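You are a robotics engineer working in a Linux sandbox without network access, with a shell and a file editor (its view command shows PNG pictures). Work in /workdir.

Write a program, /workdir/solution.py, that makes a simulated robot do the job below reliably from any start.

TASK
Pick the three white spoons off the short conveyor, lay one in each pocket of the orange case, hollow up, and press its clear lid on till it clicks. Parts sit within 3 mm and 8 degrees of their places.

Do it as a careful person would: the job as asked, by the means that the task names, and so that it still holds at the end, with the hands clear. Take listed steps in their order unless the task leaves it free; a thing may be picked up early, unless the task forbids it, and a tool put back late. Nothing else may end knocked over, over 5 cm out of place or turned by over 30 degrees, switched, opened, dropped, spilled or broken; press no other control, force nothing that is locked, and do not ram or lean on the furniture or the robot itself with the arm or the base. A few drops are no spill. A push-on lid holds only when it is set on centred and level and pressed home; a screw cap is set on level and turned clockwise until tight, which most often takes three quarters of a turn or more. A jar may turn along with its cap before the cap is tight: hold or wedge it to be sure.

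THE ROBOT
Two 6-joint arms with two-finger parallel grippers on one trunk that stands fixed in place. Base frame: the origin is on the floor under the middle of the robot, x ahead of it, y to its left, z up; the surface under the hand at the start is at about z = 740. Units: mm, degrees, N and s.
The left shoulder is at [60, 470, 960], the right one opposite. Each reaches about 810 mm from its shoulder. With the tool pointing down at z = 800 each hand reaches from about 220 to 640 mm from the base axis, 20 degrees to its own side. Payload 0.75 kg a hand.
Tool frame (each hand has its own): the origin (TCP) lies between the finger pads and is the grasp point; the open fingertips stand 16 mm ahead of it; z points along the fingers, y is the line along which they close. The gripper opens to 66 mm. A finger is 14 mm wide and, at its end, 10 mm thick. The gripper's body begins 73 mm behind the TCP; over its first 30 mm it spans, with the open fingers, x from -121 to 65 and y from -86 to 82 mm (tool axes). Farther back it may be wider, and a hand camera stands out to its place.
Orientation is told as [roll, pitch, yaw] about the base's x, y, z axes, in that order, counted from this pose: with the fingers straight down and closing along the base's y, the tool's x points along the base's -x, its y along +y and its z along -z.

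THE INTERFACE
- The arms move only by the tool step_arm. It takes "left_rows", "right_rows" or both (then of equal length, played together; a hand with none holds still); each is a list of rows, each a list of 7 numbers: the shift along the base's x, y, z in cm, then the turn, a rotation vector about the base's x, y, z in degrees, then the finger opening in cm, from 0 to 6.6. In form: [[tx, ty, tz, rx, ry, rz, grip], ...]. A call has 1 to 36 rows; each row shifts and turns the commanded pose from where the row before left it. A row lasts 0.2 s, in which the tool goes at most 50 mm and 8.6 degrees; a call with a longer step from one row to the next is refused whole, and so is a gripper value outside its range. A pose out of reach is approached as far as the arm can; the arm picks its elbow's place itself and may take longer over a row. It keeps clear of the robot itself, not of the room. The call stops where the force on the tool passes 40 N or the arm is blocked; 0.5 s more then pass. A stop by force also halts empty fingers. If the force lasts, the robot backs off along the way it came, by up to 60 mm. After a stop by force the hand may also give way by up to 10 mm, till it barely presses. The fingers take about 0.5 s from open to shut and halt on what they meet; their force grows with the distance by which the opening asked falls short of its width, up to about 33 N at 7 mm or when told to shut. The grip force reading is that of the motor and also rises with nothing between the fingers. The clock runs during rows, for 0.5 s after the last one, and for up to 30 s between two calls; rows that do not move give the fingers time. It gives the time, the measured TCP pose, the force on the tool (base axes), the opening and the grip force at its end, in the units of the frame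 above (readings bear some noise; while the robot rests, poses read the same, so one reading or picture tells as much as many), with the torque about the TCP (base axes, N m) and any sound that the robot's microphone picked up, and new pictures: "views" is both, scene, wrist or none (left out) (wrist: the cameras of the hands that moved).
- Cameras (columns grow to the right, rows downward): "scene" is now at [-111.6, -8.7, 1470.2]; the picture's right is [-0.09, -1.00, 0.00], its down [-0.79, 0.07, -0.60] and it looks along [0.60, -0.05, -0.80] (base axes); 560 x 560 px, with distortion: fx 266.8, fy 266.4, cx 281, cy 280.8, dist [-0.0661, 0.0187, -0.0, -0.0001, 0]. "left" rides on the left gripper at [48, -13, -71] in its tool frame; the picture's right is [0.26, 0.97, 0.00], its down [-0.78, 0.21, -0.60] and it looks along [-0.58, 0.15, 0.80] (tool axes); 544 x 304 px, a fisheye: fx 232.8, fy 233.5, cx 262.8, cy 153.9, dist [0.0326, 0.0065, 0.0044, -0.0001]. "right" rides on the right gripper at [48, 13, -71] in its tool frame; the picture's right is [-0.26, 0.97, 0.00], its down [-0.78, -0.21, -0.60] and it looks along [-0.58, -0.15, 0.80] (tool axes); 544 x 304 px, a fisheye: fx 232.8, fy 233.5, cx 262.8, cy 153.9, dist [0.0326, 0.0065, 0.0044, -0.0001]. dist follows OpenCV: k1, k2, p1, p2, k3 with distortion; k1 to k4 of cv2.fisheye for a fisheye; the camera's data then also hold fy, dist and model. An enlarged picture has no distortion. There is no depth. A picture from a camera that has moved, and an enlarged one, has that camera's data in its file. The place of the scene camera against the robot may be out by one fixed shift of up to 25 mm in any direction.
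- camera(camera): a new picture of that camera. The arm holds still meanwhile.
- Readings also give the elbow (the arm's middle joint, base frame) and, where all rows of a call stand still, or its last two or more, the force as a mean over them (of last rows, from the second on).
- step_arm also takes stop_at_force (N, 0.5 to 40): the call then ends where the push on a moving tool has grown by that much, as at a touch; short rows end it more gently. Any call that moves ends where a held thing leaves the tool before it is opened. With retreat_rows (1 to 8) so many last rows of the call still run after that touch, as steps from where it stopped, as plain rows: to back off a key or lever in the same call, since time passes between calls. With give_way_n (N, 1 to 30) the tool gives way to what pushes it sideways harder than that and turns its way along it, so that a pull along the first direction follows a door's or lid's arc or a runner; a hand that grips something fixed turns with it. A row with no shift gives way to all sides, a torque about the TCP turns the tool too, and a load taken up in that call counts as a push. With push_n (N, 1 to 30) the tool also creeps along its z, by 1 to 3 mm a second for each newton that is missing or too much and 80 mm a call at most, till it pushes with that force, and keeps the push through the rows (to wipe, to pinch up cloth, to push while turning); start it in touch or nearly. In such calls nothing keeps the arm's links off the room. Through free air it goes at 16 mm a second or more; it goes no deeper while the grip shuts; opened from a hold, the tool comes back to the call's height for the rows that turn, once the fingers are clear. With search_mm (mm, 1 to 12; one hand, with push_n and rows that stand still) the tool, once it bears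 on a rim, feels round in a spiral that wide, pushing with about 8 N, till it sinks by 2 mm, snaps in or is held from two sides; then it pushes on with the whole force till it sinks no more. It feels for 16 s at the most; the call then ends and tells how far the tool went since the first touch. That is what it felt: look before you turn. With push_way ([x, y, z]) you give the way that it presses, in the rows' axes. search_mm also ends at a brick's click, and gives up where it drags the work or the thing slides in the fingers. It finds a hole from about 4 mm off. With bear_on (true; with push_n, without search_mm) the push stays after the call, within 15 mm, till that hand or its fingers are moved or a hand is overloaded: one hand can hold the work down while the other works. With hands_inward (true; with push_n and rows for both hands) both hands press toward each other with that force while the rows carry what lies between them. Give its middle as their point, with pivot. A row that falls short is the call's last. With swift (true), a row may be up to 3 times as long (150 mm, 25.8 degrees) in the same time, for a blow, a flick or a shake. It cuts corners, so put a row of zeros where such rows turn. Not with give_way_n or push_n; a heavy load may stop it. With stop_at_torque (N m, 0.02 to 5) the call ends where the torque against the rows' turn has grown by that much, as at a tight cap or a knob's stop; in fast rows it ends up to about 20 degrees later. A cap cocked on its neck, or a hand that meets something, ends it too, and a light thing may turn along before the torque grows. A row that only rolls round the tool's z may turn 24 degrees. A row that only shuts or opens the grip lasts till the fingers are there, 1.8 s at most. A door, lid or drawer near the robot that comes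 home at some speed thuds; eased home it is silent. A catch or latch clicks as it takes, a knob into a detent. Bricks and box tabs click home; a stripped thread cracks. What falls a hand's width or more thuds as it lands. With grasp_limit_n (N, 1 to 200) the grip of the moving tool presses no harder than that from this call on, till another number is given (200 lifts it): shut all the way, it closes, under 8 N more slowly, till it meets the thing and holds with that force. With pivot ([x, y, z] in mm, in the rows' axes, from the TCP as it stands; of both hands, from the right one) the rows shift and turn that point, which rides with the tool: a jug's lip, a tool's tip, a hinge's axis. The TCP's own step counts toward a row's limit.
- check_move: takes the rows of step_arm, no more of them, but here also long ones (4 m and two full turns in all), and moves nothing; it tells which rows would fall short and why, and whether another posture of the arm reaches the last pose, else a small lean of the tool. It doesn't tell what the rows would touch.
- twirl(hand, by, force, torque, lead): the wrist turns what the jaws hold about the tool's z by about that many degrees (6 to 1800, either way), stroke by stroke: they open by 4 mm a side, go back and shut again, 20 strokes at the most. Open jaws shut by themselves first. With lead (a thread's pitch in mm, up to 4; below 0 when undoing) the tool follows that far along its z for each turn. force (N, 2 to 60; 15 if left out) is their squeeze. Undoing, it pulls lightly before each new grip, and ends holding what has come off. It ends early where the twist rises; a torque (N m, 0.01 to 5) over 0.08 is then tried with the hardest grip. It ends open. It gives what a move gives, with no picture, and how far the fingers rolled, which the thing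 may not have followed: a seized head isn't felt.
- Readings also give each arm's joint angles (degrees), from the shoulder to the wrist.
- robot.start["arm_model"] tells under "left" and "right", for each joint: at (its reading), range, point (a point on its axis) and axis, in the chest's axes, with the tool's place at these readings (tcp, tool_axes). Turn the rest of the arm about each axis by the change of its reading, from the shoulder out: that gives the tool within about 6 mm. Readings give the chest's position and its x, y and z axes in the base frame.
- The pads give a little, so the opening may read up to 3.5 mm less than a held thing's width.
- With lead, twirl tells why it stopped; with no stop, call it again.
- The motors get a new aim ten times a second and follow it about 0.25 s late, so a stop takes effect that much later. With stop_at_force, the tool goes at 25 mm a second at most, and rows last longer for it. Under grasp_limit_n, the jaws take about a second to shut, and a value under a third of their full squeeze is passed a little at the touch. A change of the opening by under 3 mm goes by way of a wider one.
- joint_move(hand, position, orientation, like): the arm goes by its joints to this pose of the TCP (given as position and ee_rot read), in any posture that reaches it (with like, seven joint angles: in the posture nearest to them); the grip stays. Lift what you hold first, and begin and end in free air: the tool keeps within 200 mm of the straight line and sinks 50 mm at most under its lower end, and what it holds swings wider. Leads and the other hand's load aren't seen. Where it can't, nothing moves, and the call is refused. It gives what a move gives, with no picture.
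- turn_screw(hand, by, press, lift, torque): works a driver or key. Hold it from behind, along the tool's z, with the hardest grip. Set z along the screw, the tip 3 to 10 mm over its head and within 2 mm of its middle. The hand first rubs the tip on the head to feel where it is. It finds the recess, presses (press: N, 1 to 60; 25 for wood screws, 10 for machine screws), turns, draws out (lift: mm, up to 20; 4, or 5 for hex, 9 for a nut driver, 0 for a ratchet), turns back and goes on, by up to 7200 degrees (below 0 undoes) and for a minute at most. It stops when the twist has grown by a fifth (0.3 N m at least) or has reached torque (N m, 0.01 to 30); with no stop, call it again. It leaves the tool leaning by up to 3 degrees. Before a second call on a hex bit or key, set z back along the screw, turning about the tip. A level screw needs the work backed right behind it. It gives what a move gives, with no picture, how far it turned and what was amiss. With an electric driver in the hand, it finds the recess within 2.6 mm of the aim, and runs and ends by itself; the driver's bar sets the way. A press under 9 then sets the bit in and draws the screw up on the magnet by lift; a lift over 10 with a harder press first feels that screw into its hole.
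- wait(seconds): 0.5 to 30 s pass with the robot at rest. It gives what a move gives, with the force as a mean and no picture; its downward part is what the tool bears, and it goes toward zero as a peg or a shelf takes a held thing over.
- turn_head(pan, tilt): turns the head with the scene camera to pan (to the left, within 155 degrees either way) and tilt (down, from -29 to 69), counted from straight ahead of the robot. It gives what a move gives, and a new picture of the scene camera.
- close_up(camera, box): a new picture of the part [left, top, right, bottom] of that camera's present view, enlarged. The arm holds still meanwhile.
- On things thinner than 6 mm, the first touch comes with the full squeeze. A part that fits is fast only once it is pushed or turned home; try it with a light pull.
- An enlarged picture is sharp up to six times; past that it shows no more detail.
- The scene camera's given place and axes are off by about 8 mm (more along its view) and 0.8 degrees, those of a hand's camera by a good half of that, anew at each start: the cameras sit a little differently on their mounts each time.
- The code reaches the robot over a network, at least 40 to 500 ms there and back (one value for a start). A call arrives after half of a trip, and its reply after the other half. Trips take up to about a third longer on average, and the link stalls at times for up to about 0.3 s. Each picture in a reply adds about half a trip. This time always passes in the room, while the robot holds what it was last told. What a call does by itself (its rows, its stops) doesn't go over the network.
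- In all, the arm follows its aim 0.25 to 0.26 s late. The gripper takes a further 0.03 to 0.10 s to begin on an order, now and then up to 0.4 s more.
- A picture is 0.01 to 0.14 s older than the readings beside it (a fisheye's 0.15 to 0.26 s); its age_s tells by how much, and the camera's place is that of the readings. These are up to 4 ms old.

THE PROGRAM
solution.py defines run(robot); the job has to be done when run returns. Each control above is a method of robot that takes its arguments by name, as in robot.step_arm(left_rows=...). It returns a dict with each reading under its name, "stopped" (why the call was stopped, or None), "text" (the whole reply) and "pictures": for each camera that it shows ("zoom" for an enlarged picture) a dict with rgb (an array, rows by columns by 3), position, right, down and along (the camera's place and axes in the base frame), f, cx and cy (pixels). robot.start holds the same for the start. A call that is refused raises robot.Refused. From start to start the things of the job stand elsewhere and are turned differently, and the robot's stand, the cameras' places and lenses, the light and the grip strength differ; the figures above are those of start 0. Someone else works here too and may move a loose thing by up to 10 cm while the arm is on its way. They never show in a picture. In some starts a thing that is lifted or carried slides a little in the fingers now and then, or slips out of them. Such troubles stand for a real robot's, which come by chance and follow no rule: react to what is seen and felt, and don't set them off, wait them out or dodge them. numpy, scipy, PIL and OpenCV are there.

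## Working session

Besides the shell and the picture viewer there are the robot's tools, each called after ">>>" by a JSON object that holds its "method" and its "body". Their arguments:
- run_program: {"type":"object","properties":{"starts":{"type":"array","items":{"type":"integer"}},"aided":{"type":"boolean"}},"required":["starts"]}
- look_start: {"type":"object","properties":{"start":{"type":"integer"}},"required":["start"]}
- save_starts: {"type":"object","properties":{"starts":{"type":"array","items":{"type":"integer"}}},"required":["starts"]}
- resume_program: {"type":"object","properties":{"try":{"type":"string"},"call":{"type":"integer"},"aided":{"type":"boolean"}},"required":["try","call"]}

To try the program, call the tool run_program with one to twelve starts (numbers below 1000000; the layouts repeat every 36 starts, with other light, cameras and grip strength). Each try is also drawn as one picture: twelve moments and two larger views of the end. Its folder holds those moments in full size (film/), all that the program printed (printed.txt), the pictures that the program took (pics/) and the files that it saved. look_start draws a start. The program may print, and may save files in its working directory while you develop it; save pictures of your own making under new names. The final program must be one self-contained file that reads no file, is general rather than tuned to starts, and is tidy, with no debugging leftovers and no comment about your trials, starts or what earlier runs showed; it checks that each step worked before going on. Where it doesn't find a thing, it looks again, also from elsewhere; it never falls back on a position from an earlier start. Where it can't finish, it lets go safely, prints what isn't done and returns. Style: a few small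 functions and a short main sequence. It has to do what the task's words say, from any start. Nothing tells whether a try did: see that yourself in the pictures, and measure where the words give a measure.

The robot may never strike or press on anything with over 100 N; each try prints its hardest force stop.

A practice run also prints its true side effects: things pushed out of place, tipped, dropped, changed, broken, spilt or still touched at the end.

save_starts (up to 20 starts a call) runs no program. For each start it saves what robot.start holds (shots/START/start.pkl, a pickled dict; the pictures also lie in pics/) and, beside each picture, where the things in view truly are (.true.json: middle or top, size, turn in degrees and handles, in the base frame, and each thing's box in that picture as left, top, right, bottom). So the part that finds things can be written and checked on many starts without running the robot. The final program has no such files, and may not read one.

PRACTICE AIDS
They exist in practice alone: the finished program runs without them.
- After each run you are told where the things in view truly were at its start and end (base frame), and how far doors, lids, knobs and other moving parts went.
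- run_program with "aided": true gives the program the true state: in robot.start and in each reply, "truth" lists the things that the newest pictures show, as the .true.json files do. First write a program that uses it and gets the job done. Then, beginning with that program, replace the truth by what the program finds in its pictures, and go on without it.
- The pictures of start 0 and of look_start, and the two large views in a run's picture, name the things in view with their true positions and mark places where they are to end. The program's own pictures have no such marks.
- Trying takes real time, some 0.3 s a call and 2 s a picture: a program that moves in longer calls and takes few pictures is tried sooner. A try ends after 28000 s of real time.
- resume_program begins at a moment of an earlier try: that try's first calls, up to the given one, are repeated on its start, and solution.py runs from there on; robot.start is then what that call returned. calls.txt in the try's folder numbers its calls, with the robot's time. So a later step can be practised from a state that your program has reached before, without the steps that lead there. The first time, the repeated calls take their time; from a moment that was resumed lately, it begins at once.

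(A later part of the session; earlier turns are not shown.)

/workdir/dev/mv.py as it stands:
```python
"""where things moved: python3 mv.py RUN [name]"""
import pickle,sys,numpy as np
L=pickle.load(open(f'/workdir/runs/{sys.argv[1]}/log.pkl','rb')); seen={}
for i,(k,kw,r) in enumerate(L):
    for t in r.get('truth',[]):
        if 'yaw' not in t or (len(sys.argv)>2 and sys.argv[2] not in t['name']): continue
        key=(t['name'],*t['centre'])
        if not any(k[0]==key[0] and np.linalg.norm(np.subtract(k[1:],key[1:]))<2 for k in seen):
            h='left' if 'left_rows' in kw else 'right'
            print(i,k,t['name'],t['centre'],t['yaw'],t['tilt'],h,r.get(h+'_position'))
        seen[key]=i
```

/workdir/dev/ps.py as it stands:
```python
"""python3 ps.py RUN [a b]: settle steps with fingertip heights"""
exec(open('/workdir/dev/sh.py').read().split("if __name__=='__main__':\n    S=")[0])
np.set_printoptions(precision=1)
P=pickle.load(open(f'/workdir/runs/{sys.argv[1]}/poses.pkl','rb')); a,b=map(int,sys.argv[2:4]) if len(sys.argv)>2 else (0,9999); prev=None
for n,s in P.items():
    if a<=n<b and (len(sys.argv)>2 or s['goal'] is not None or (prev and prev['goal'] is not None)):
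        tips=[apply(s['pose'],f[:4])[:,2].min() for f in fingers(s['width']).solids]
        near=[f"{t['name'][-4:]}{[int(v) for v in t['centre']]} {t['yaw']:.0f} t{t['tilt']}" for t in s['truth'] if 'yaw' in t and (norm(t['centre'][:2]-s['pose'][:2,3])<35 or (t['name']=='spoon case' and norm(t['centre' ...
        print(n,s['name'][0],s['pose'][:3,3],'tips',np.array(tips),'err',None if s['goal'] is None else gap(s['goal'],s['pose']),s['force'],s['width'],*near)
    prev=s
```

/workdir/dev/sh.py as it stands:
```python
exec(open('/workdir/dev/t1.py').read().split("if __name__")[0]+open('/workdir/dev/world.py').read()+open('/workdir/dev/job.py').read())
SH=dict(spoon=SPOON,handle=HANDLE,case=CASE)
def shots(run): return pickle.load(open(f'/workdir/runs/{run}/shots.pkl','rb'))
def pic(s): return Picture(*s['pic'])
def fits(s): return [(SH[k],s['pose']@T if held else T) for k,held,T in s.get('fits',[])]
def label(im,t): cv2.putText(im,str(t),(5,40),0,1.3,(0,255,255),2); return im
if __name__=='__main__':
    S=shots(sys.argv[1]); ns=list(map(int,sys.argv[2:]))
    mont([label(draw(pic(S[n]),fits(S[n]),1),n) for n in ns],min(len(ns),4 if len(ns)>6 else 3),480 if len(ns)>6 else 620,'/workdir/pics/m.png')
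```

View /workdir/start0/pics/000_scene.png

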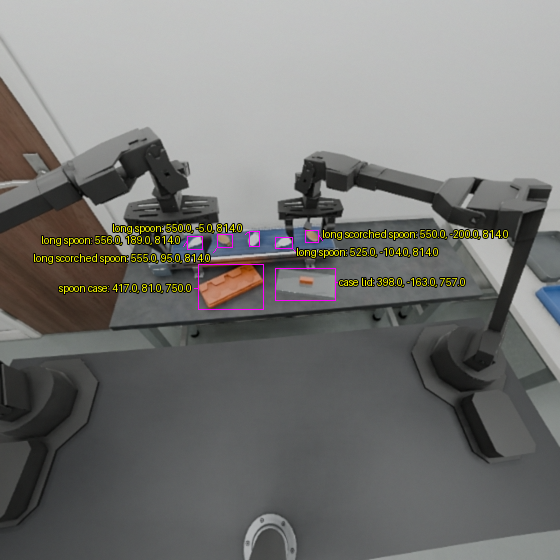

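View /workdir/pics/m.png

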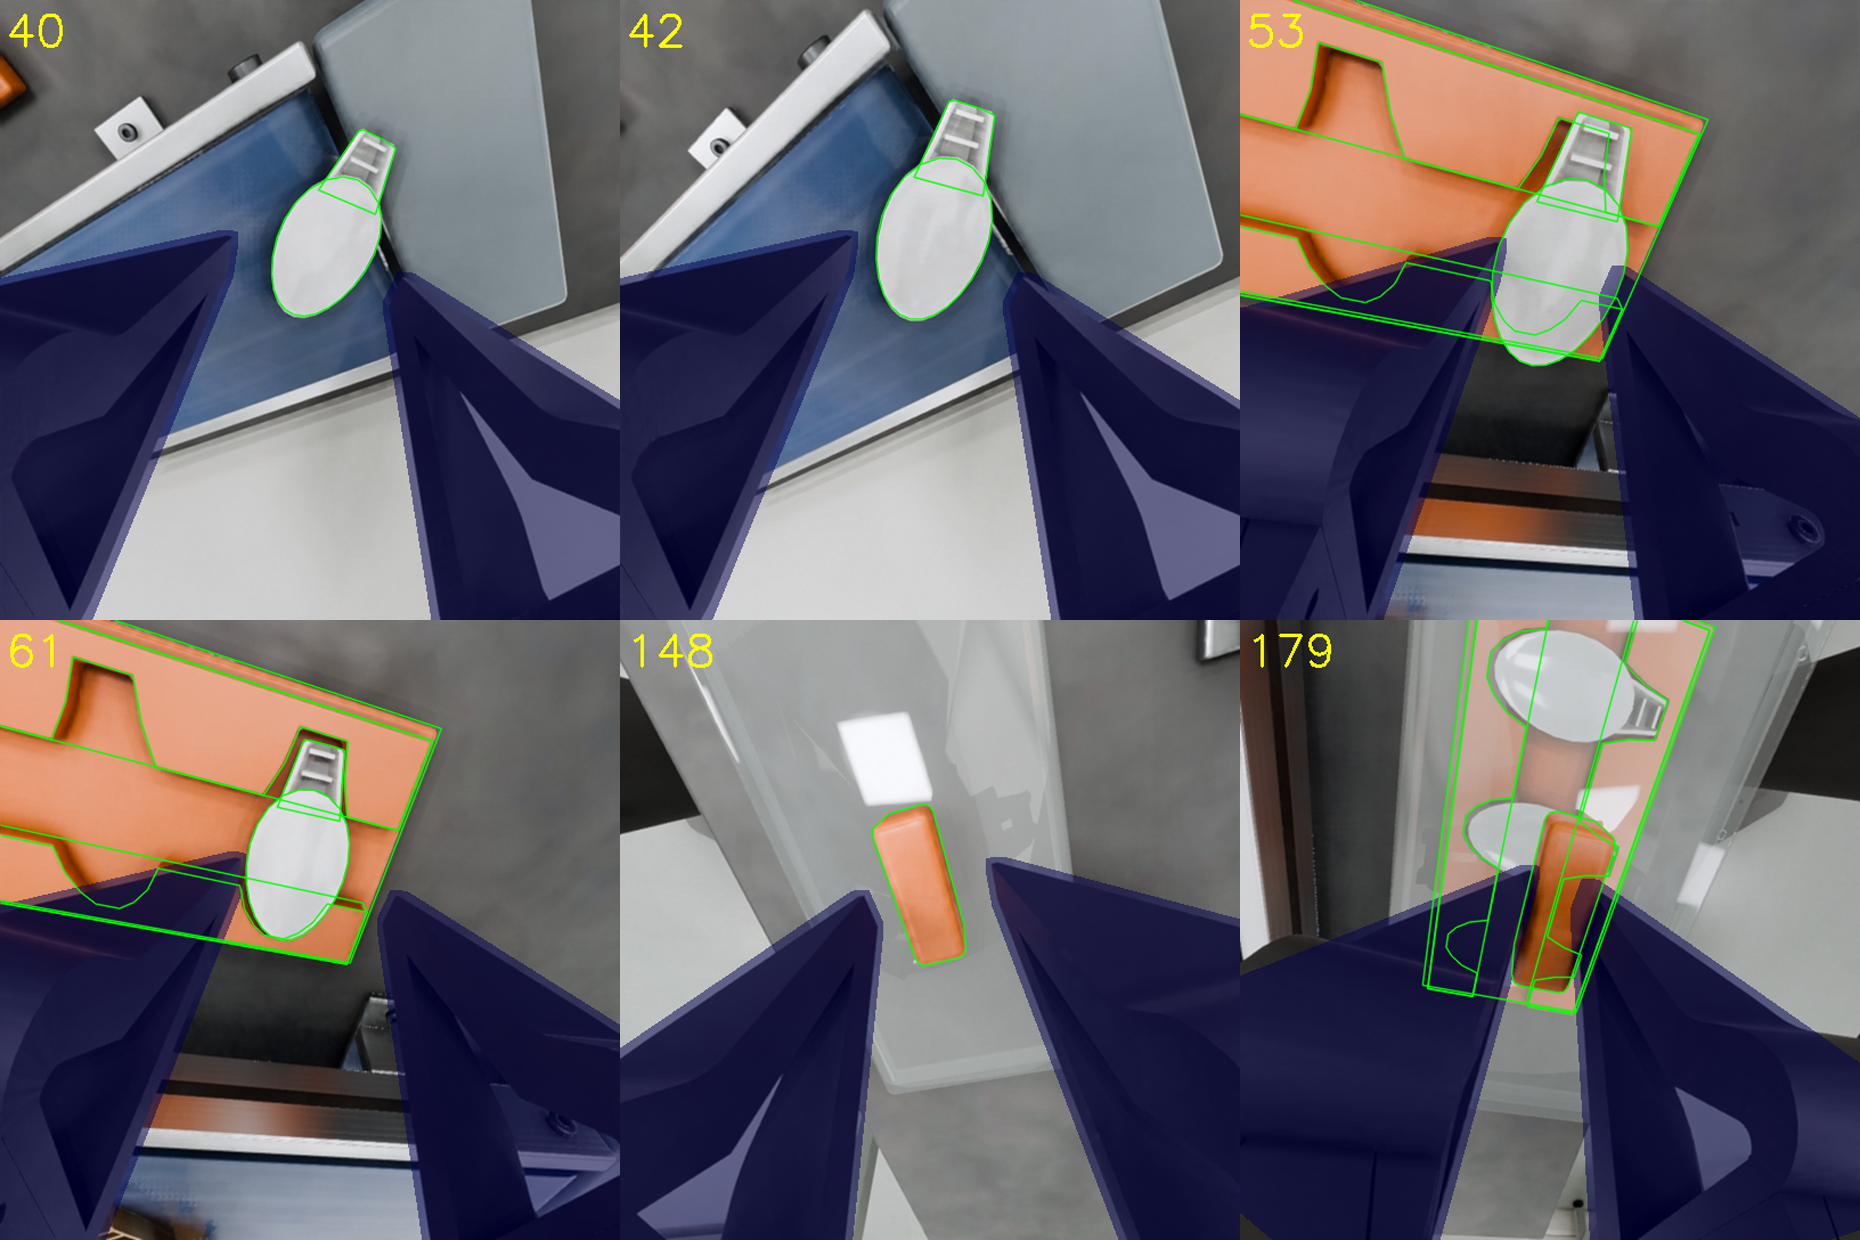

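```bash
cd /workdir/dev && for r in 021_start37 022_start38 022_start39; do ls ../runs/$r/poses.pkl; python3 ps.py $r | cut -c1-230 | awk '{print}' > /tmp/ps_$r.txt; wc -l /tmp/ps_$r.txt; done; cat /tmp/ps_022_start38.txt | cut -c1-210 | head -120
```

```text
0 /tmp/ps_021_start37.txt
../runs/022_start38/poses.pkl
74 /tmp/ps_022_start38.txt
../runs/022_start39/poses.pkl
64 /tmp/ps_022_start39.txt
43 l [508.4 217.8 831.6] tips [814.3 814.1] err [ 2.8 -1.4  2.6 -0.4 -0.6 -0.2] [0.8, 0.0, 3.2] 48.1 poon[505, 223, 814] 130 t0
44 l [506.2 218.9 829. ] tips [811.6 811.6] err [ 0.6 -0.3 -0.1 -0.2 -0.1 -0.2] [1.6, 0.3, 1.4] 48.1 poon[505, 223, 814] 130 t0
45 l [503.  219.5 826.9] tips [809.5 809.6] err None [-3.1, 2.6, 3.2] 32.9 poon[504, 222, 814] 132 t0
51 l [381.8 191.  781.1] tips [763.8 763.8] err [-3.1 -1.4 -1.2  0.1 -0.2  0.2] [-4.5, 2.6, 2.7] 33.0 case[394, 132, 750] -78 t0 poon[378, 192, 768] 13 t1
52 l [384.2 192.2 780.8] tips [763.5 763.4] err [-0.7 -0.2 -1.5 -0.1  0.1  0.2] [-5.8, 4.3, 1.4] 33.0 case[394, 132, 750] -78 t0 poon[381, 193, 768] 13 t1
53 l [385.  192.5 774.6] tips [757.1 757.2] err [ 0.2  0.1  0.7  0.2  0.2 -0.2] [-5.7, 3.6, 2.2] 33.0 case[394, 132, 750] -78 t0 poon[381, 194, 762] 12 t1
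54 l [385.7 192.3 774.6] tips [757.2 757.2] err None [-4.0, 1.7, 2.3] 44.0 case[394, 132, 750] -78 t0 poon[382, 193, 758] 14 t0
67 l [527.7 -14.2 829.4] tips [814.8 814.9] err [ 2.2 -3.8  2.9  0.1 -0.2 -0.4] [-2.1, 1.5, 2.9] 48.2 poon[536, -11, 814] -14 t0
68 l [526.8 -12.7 828.2] tips [813.9 813.5] err [ 1.3 -2.3  1.7 -0.6 -0.4  0.1] [9.4, -12.3, -0.8] 48.2 poon[536, -11, 814] -14 t0
69 l [525.6 -10.  828.6] tips [814.1 813.8] err [ 0.1  0.4  2.1 -0.4 -0.1  0. ] [9.4, -11.7, -1.8] 48.2 poon[536, -11, 814] -14 t0
70 l [524.9  -9.3 829. ] tips [814.3 814.4] err [-0.6  1.1  2.5  0.1  0.   0.1] [-4.8, 7.6, 5.5] 47.9 poon[536, -11, 814] -14 t0
71 l [524.9  -9.6 828.9] tips [814.2 814.3] err [-0.6  0.8  2.4  0.2  0.1 -0. ] [-10.6, 12.9, 6.9] 47.4 poon[536, -11, 814] -14 t0
72 l [522.8 -16.6 828.3] tips [813.8 813.8] err None [1.0, -1.5, 4.4] 15.1 poon[554, -21, 816] -19 t34
93 l [516.9  36.2 835.7] tips [818.9 818.7] err [ 2.  -5.5  6.8 -0.5 -0.4 -0.4] [0.3, -0.5, 4.8] 47.9 poon[520, 42, 814] -20 t0
94 l [516.3  37.7 835.7] tips [819.  818.7] err [ 1.4 -4.   6.8 -0.7 -1.1 -0.6] [9.1, -9.5, 3.4] 47.7 poon[520, 42, 814] -20 t0
95 l [516.3  38.7 835.2] tips [818.4 818.2] err [ 1.4 -3.   6.2 -0.6 -1.1 -0.4] [5.9, -6.3, 11.1] 47.7 poon[520, 42, 814] -20 t0
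96 l [516.5  38.8 835.2] tips [818.4 818.3] err [ 1.6 -3.   6.3 -0.5 -1.  -0.3] [-2.4, -0.6, 11.7] 47.7 poon[520, 42, 814] -20 t0
97 l [516.5  38.9 835. ] tips [818.2 818.1] err [ 1.6 -2.8  6.1 -0.4 -0.7 -0.3] [7.1, -9.1, 15.2] 47.7 poon[520, 42, 814] -20 t0
98 l [515.8  41.7 829.1] tips [812.2 811.9] err None [4.0, -5.1, 14.5] 32.8 poon[521, 44, 815] -14 t2
104 l [400.7  75.4 781.8] tips [764.6 764.7] err [-1.2  0.9 -1.9  0.5  0.3  0. ] [-6.0, 6.4, 2.1] 32.8 case[394, 132, 750] -78 t0 poon[405, 77, 767] 13 t2
105 l [402.9  74.1 782.6] tips [765.6 765.4] err [ 1.  -0.5 -1.   0.1 -0.2  0.1] [2.6, -2.5, -3.5] 32.8 case[394, 132, 750] -78 t0 poon[408, 76, 768] 13 t2
106 l [401.9  73.3 783.2] tips [766.2 765.9] err [-0.  -1.2 -0.5 -0.1  0.1  0.1] [4.9, -6.1, -4.1] 32.8 case[394, 132, 750] -78 t0 poon[407, 75, 769] 13 t2
107 l [402.4  73.5 783.8] tips [766.9 766.5] err [ 0.4 -1.1  0.2 -0.2  0.1  0. ] [4.4, -7.5, -5.0] 32.8 case[394, 132, 750] -78 t0 poon[407, 75, 769] 13 t2
108 l [402.3  74.3 783.9] tips [766.9 766.7] err [ 0.3 -0.2  0.3 -0.1  0.  -0.1] [5.0, -6.1, -3.1] 32.8 case[394, 132, 750] -78 t0 poon[407, 76, 769] 13 t2
109 l [403.   75.7 778.5] tips [761.5 761.2] err [ 1.   1.1  3.3 -0.1 -0.4  0. ] [1.3, -1.4, 2.4] 32.8 case[394, 132, 750] -78 t0 poon[408, 77, 764] 13 t1
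110 l [400.6  75.8 774. ] tips [756.9 756.8] err [-1.4  1.2 -1.1  0.2  0.1  0.1] [-4.7, 6.3, 2.1] 32.8 case[394, 134, 750] -78 t0 poon[405, 77, 759] 13 t2
111 l [400.8  75.6 773.7] tips [756.6 756.5] err [-1.2  1.  -1.4  0.2  0.1 -0. ] [-4.7, 5.3, 3.2] 32.8 case[394, 134, 750] -78 t0 poon[406, 77, 759] 13 t2
112 l [401.4  75.  773.6] tips [756.6 756.4] err None [-2.6, 2.7, 3.3] 43.8 case[394, 134, 750] -78 t0 poon[406, 77, 758] 13 t0
124 r [ 549.1 -100.7  832.1] tips [818.  814.1] err [-0.3  0.5  2.9  0.3 -0.5 -0.1] [1.6, -0.3, 3.3] 48.2 poon[542, -92, 814] -66 t0
125 r [ 549.3 -100.7  832. ] tips [817.8 814.1] err [-0.1  0.6  2.8  0.2 -0.1 -0.2] [-6.3, -3.3, 4.5] 48.2 poon[542, -92, 814] -66 t0
126 r [ 549.4 -100.7  831.9] tips [817.7 814. ] err [ 0.   0.6  2.7  0.4 -0.1 -0.3] [-4.2, -2.3, 5.9] 48.1 poon[542, -92, 814] -66 t0
127 r [ 549.7 -100.5  831.7] tips [817.4 814. ] err [ 0.3  0.7  2.5  0.3  0.2 -0.1] [-9.5, -5.4, 7.7] 48.2 poon[542, -92, 814] -66 t0
128 r [ 549.6 -100.5  831.7] tips [817.5 813.9] err [0.2 0.7 2.5 0.3 0.  0. ] [11.1, 4.1, 5.1] 48.5 poon[542, -92, 814] -66 t0
129 r [ 549.2 -101.4  831.4] tips [816.6 814. ] err None [-1.1, -2.2, 2.3] 33.1 poon[543, -92, 814] -66 t1
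133 r [522.7  -5.3 830.9] tips [816.  813.6] err [ 1.1 -2.3  0.9 -0.  -0.  -0.4] [-8.4, -6.9, 2.9] 33.1 poon[523, 6, 814] -90 t1
134 r [522.9  -4.2 830.9] tips [816.1 813.7] err [ 1.4 -1.2  1.   0.1  0.   0.1] [-10.5, -9.6, 4.2] 33.1 poon[524, 7, 814] -90 t1
135 r [524.3  -4.2 831.6] tips [817.2 813.8] err None [5.6, 4.5, 0.7] 44.0 poon[524, 7, 814] -90 t0
145 l [523.7   8.3 830.2] tips [813.9 814.4] err [ 1.1 -1.3  1.6 -0.2 -0.5  0.4] [6.4, -2.7, 3.8] 48.3 poon[524, 7, 814] -90 t0
146 l [522.7   8.7 830.1] tips [814.2 814.1] err [ 0.1 -0.9  1.5 -0.3  0.1  0. ] [-9.1, 6.0, 1.4] 48.2 poon[524, 7, 814] -90 t0
147 l [522.5   9.8 830.1] tips [814. 814.] err [-0.   0.2  1.4  0.  -0.  -0.1] [4.2, -3.2, -0.5] 48.0 poon[524, 7, 814] -90 t0
148 l [523.4   9.4 829.8] tips [813.8 813.8] err [ 0.8 -0.2  1.2 -0.4  0.   0.1] [5.2, -1.9, 7.1] 48.6 poon[524, 7, 814] -90 t0
149 l [523.1   9.5 829.8] tips [813.9 813.7] err [ 0.5 -0.1  1.2 -0.3  0.2  0.2] [-7.8, 6.1, 3.3] 48.1 poon[524, 7, 814] -90 t0
150 l [520.7   8.5 829.8] tips [813.8 813.7] err None [-4.3, 4.6, 6.7] 32.9 poon[523, 6, 814] -93 t1
157 l [387.2 130.3 781.9] tips [765.4 765.9] err [-0.  -1.2 -1.8  0.2  0.3 -0. ] [-4.1, 4.9, 2.4] 32.9 case[394, 134, 750] -78 t0 poon[393, 134, 767] 12 t2
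158 l [389.2 128.7 784.1] tips [767.8 768. ] err [ 2.1 -2.8  0.4 -0.2 -0.4  0.2] [3.8, -6.2, -4.2] 32.9 case[394, 134, 750] -78 t0 poon[395, 132, 769] 12 t1
159 l [388.  130.3 784.8] tips [768.5 768.6] err [ 0.8 -1.2  1.1 -0.3 -0.3  0.1] [4.2, -6.7, -3.8] 32.9 case[394, 134, 750] -78 t0 poon[394, 134, 770] 12 t1
160 l [388.  130.5 784.9] tips [768.5 768.8] err [ 0.8 -1.   1.2 -0.1 -0.2 -0.2] [3.1, -4.6, -3.7] 32.9 case[394, 134, 750] -78 t0 poon[394, 134, 770] 12 t1
161 l [386.5 132.9 782.5] tips [766.  766.4] err [-0.7  1.4 -1.2  0.1  0.3 -0.2] [1.5, -3.8, -0.1] 32.9 case[394, 134, 750] -78 t0 poon[392, 136, 768] 12 t2
162 l [386.7 134.3 782.9] tips [766.3 767. ] err [-0.5  2.8 -0.8  0.5  0.1 -0. ] [-1.6, 4.2, 1.9] 32.9 case[394, 134, 750] -78 t0 poon[392, 138, 769] 12 t2
163 l [386.9 132.8 783.4] tips [767.  767.4] err [-0.3  1.4 -0.3  0.1 -0.   0.1] [-2.7, 3.3, 2.0] 32.9 case[394, 134, 750] -78 t0 poon[393, 136, 769] 12 t2
164 l [387.4 130.6 784.4] tips [768.  768.3] err [ 0.2 -0.9  0.7 -0.1  0.2  0.1] [-3.7, 6.4, 1.8] 32.9 case[394, 134, 750] -78 t0 poon[393, 134, 770] 12 t2
165 l [387.6 131.5 775.8] tips [759.4 759.7] err [ 0.4  0.1  0.6  0.  -0.1  0.3] [-1.5, 2.4, 2.6] 32.9 case[394, 134, 750] -78 t0 poon[393, 135, 761] 13 t2
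166 l [387.6 129.5 775.3] tips [759.  759.1] err None [0.6, -1.5, 1.1] 43.8 case[394, 134, 750] -78 t0 poon[393, 134, 758] 13 t0
177 r [ 403.6 -111.7  775. ] tips [757.8 757.6] err [-1.4  0.8  1.   0.1 -0.3  0.1] [0.3, 0.4, 2.0] 32.7  lid[403, -107, 757] -90 t0
178 r [ 403.3 -112.5  773.5] tips [756.2 756.1] err [-1.8  0.  -0.5 -0.  -0.1  0.1] [-3.0, -3.1, 2.9] 32.7  lid[403, -107, 757] -90 t0
179 r [ 403.2 -113.4  772.1] tips [754.7 754.9] err [-1.9 -0.8 -1.8 -0.   0.4 -0.1] [-6.0, -5.0, 1.2] 32.7  lid[403, -107, 757] -90 t0
180 r [ 406.  -112.5  775.2] tips [757.8 757.9] err [ 1.   0.1  1.2 -0.1  0.   0.1] [-2.4, -1.9, -1.9] 32.7  lid[403, -107, 757] -90 t0
181 r [ 407.2 -111.1  775.3] tips [758.1 757.9] err [ 2.2  1.4  1.3  0.2 -0.3 -0.2] [4.8, 5.0, -1.4] 32.7  lid[403, -107, 757] -90 t0
182 r [ 406.7 -110.7  775.4] tips [758.1 758. ] err None [5.5, 4.0, 0.1] 15.1  lid[406, -107, 757] -90 t0
186 r [ 366.6 -101.3  776.6] tips [759.2 759.3] err [ 0.3 -3.3 -0.7 -0.3  0.4 -0.5] [-5.5, -4.9, 2.7] 15.1  lid[365, -97, 758] -90 t1
187 r [367.1 -98.4 776.2] tips [758.9 758.9] err [ 0.8 -0.4 -1.1 -0.2  0.2 -0.2] [-5.3, -5.6, 1.1] 15.1  lid[366, -94, 758] -90 t1
188 r [367.4 -98.4 776.2] tips [758.8 758.9] err None [-1.1, -1.2, -0.5] 40.1  lid[366, -94, 757] -90 t0
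198 l [363.7 -89.5 779.3] tips [762.2 762.4] err [ 0.8 -2.2  3.6 -0.4 -0.2  0.2] [0.6, -0.1, 2.0] 31.6  lid[366, -94, 757] -90 t0
199 l [362.2 -87.2 774. ] tips [757. 757.] err [-0.8  0.1 -1.7  0.  -0.   0.1] [3.6, -5.0, 3.1] 31.7  lid[366, -94, 757] -90 t0
200 l [361.7 -86.1 774. ] tips [757.  756.9] err [-1.3  1.2 -1.7  0.4  0.1 -0.1] [-8.5, 11.1, 2.0] 31.6  lid[366, -94, 757] -90 t0
201 l [363.  -89.6 779.6] tips [762.6 762.6] err [ 0.  -2.3  3.9 -0.1 -0.  -0.2] [-3.1, 2.2, -1.2] 31.6  lid[366, -94, 757] -90 t0
202 l [362.7 -87.5 774.1] tips [757.2 757.2] err [-0.3 -0.2 -1.5 -0.1 -0.  -0.4] [1.1, -1.5, -1.5] 31.6  lid[366, -94, 757] -90 t0
203 l [363.4 -87.6 774.4] tips [757.4 757.5] err None [2.8, -4.3, -0.4] 15.2  lid[367, -94, 757] -90 t0
209 l [396.8 133.3 802.7] tips [786.1 785.2] err [-2.7 -3.5 -0.   0.   0.1 -0.2] [-5.9, 3.6, 2.1] 15.2 case[394, 134, 750] -78 t0 poon[393, 134, 758] 13 t0  lid[397, 128, 786] -78 t4
210 l [400.7 136.9 802.5] tips [785.9 785. ] err [ 1.1  0.1 -0.2 -0.2 -0.1  0.3] [3.7, -3.6, -4.8] 15.2 case[394, 134, 750] -78 t0 poon[393, 134, 758] 13 t0  lid[401, 131, 786] -78 t3
211 l [399.8 137.4 802.3] tips [785.7 784.8] err [ 0.3  0.6 -0.4 -0.  -0.  -0.1] [3.0, -1.4, -5.1] 15.2 case[394, 134, 750] -78 t0 poon[393, 134, 758] 13 t0  lid[400, 132, 786] -78 t3
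212 l [400.5 136.3 797.3] tips [780.7 779.8] err [ 1.  -0.5  2.6 -0.2 -0.2 -0. ] [0.3, 0.8, 2.0] 15.2 case[394, 134, 750] -78 t0 poon[393, 134, 758] 13 t0  lid[401, 131, 781] -78 t3
213 l [400.5 136.4 795.8] tips [779.1 778.2] err [ 1.  -0.4  1.  -0.2 -0.2  0.1] [1.5, 0.2, 2.3] 15.2 case[394, 134, 750] -78 t0 poon[393, 134, 758] 13 t0  lid[401, 131, 779] -78 t3
214 l [391.5 142.2 793.5] tips [776.9 776. ] err None [6.8, -5.2, -4.9] 15.2 case[392, 136, 750] -78 t0 poon[391, 137, 758] 13 t0  lid[392, 136, 777] -78 t3ls: cannot access '../runs/021_start37/poses.pkl': No such file or directory
Traceback (most recent call last):
  File "/workdir/dev/ps.py", line 4, in <module>
    P=pickle.load(open(f'/workdir/runs/{sys.argv[1]}/poses.pkl','rb')); a,b=map(int,sys.argv[2:4]) if len(sys.argv)>2 else (0,9999); prev=None
                  ~~~~^^^^^^^^^^^^^^^^^^^^^^^^^^^^^^^^^^^^^^^^^^^^^^^
FileNotFoundError: [Errno 2] No such file or directory: '/workdir/runs/021_start37/poses.pkl'
```

```bash
cd /workdir/dev && python3 mv.py 022_start38 spoon | head -60
```

```text
0 start spoon case [394.0, 132.0, 750.0] -78.0 0 right [347.8, -687.8, 965.5]
0 start long spoon [505.0, 223.0, 814.0] 130.0 0 right [347.8, -687.8, 965.5]
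0 start long spoon [536.0, -11.0, 814.0] -14.0 0 right [347.8, -687.8, 965.5]
0 start long spoon [542.0, -92.0, 814.0] -66.0 0 right [347.8, -687.8, 965.5]
0 start long scorched spoon [555.0, 95.0, 814.0] 38.0 0 right [347.8, -687.8, 965.5]
5 step_arm long scorched spoon [550.0, -200.0, 814.0] -160.0 0 right [380.2, -331.5, 1052.3]
46 step_arm long spoon [504.0, 221.0, 855.0] 133.0 0 left [501.6, 227.4, 869.7]
47 step_arm long spoon [383.0, 192.0, 866.0] 15.0 3 left [385.5, 197.6, 881.3]
49 step_arm long spoon [381.0, 192.0, 785.0] 12.0 0 left [383.9, 199.2, 799.7]
51 step_arm long spoon [378.0, 192.0, 768.0] 13.0 1 left [381.5, 199.3, 782.3]
52 step_arm long spoon [381.0, 193.0, 768.0] 13.0 1 left [383.9, 200.3, 782.1]
53 step_arm long spoon [381.0, 194.0, 762.0] 12.0 1 left [384.8, 200.8, 775.8]
54 step_arm long spoon [382.0, 193.0, 758.0] 14.0 0 left [385.4, 200.6, 775.8]
72 step_arm long spoon [554.0, -21.0, 816.0] -19.0 34 left [533.5, 4.7, 821.9]
73 step_arm long spoon [555.0, -17.0, 814.0] -19.0 0 left [536.4, 10.5, 822.3]
81 step_arm long spoon [520.0, 42.0, 814.0] -20.0 0 left [517.6, 22.2, 849.7]
98 step_arm long spoon [521.0, 44.0, 815.0] -14.0 2 left [520.2, 56.5, 826.7]
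98 step_arm long scorched spoon [539.0, 119.0, 814.0] 81.0 0 left [520.2, 56.5, 826.7]
99 step_arm long spoon [514.0, 57.0, 827.0] -13.0 4 left [513.3, 67.9, 839.9]
100 step_arm long spoon [377.0, 65.0, 868.0] 18.0 3 left [374.2, 77.0, 878.2]
102 step_arm long spoon [405.0, 74.0, 784.0] 13.0 1 left [404.4, 88.2, 795.3]
104 step_arm long spoon [405.0, 77.0, 767.0] 13.0 2 left [404.4, 90.5, 779.2]
105 step_arm long spoon [408.0, 76.0, 768.0] 13.0 2 left [406.8, 89.3, 780.0]
109 step_arm long spoon [408.0, 77.0, 764.0] 13.0 1 left [406.9, 91.1, 775.8]
110 step_arm spoon case [394.0, 134.0, 750.0] -78.0 0 left [404.5, 91.0, 771.5]
110 step_arm long spoon [405.0, 77.0, 759.0] 13.0 2 left [404.5, 91.0, 771.5]
130 step_arm long spoon [542.0, -93.0, 838.0] -66.0 1 right [550.3, -108.8, 857.3]
131 step_arm long spoon [521.0, 9.0, 855.0] -89.0 2 right [523.9, -9.6, 871.3]
132 step_arm long spoon [525.0, 6.0, 832.0] -90.0 1 right [527.5, -12.5, 848.0]
133 step_arm long spoon [523.0, 6.0, 814.0] -90.0 1 right [526.7, -13.0, 830.6]
151 step_arm long spoon [522.0, 8.0, 844.0] -93.0 1 left [526.8, 21.2, 865.7]
152 step_arm long spoon [397.0, 72.0, 864.0] 94.0 30 left [394.1, 81.7, 877.4]
153 step_arm long spoon [342.0, 121.0, 876.0] 9.0 5 left [337.0, 135.4, 884.5]
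155 step_arm long spoon [391.0, 136.0, 783.0] 12.0 2 left [388.3, 150.7, 794.0]
157 step_arm long spoon [393.0, 134.0, 767.0] 12.0 2 left [390.5, 149.0, 778.7]
158 step_arm long spoon [395.0, 132.0, 769.0] 12.0 1 left [392.8, 147.6, 780.8]
159 step_arm long spoon [394.0, 134.0, 770.0] 12.0 1 left [391.5, 149.2, 781.5]
161 step_arm long spoon [392.0, 136.0, 768.0] 12.0 2 left [389.9, 151.6, 779.3]
162 step_arm long spoon [392.0, 138.0, 769.0] 12.0 2 left [389.9, 153.1, 779.7]
165 step_arm long spoon [393.0, 135.0, 761.0] 13.0 2 left [391.2, 150.5, 772.7]
166 step_arm long spoon [393.0, 134.0, 758.0] 13.0 0 left [391.4, 148.6, 772.2]
214 step_arm spoon case [392.0, 136.0, 750.0] -78.0 0 left [396.2, 149.5, 796.6]
214 step_arm long spoon [379.0, 197.0, 758.0] 14.0 0 left [396.2, 149.5, 796.6]
214 step_arm long spoon [404.0, 80.0, 758.0] 13.0 0 left [396.2, 149.5, 796.6]
214 step_arm long spoon [391.0, 137.0, 758.0] 13.0 0 left [396.2, 149.5, 796.6]
215 step_arm spoon case [389.0, 138.0, 750.0] -78.0 0 left [394.1, 151.0, 797.2]
215 step_arm long spoon [377.0, 199.0, 758.0] 14.0 0 left [394.1, 151.0, 797.2]
215 step_arm long spoon [402.0, 81.0, 758.0] 13.0 0 left [394.1, 151.0, 797.2]
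215 step_arm long spoon [389.0, 139.0, 758.0] 13.0 0 left [394.1, 151.0, 797.2]
216 step_arm long spoon [375.0, 200.0, 758.0] 14.0 0 left [391.1, 153.3, 791.1]
216 step_arm long spoon [400.0, 83.0, 758.0] 13.0 0 left [391.1, 153.3, 791.1]
216 step_arm long spoon [387.0, 140.0, 758.0] 13.0 0 left [391.1, 153.3, 791.1]
217 step_arm spoon case [391.0, 133.0, 750.0] -77.0 0 left [395.8, 147.9, 789.3]
217 step_arm long spoon [378.0, 195.0, 758.0] 14.0 0 left [395.8, 147.9, 789.3]
217 step_arm long spoon [403.0, 76.0, 758.0] 13.0 0 left [395.8, 147.9, 789.3]
217 step_arm long spoon [390.0, 134.0, 758.0] 13.0 0 left [395.8, 147.9, 789.3]
218 step_arm spoon case [389.0, 135.0, 751.0] -78.0 0 left [393.4, 149.1, 789.3]
218 step_arm long spoon [402.0, 78.0, 758.0] 13.0 0 left [393.4, 149.1, 789.3]
218 step_arm long spoon [389.0, 136.0, 758.0] 13.0 0 left [393.4, 149.1, 789.3]
219 step_arm spoon case [381.0, 133.0, 750.0] -77.0 0 left [394.8, 149.8, 789.5]
```

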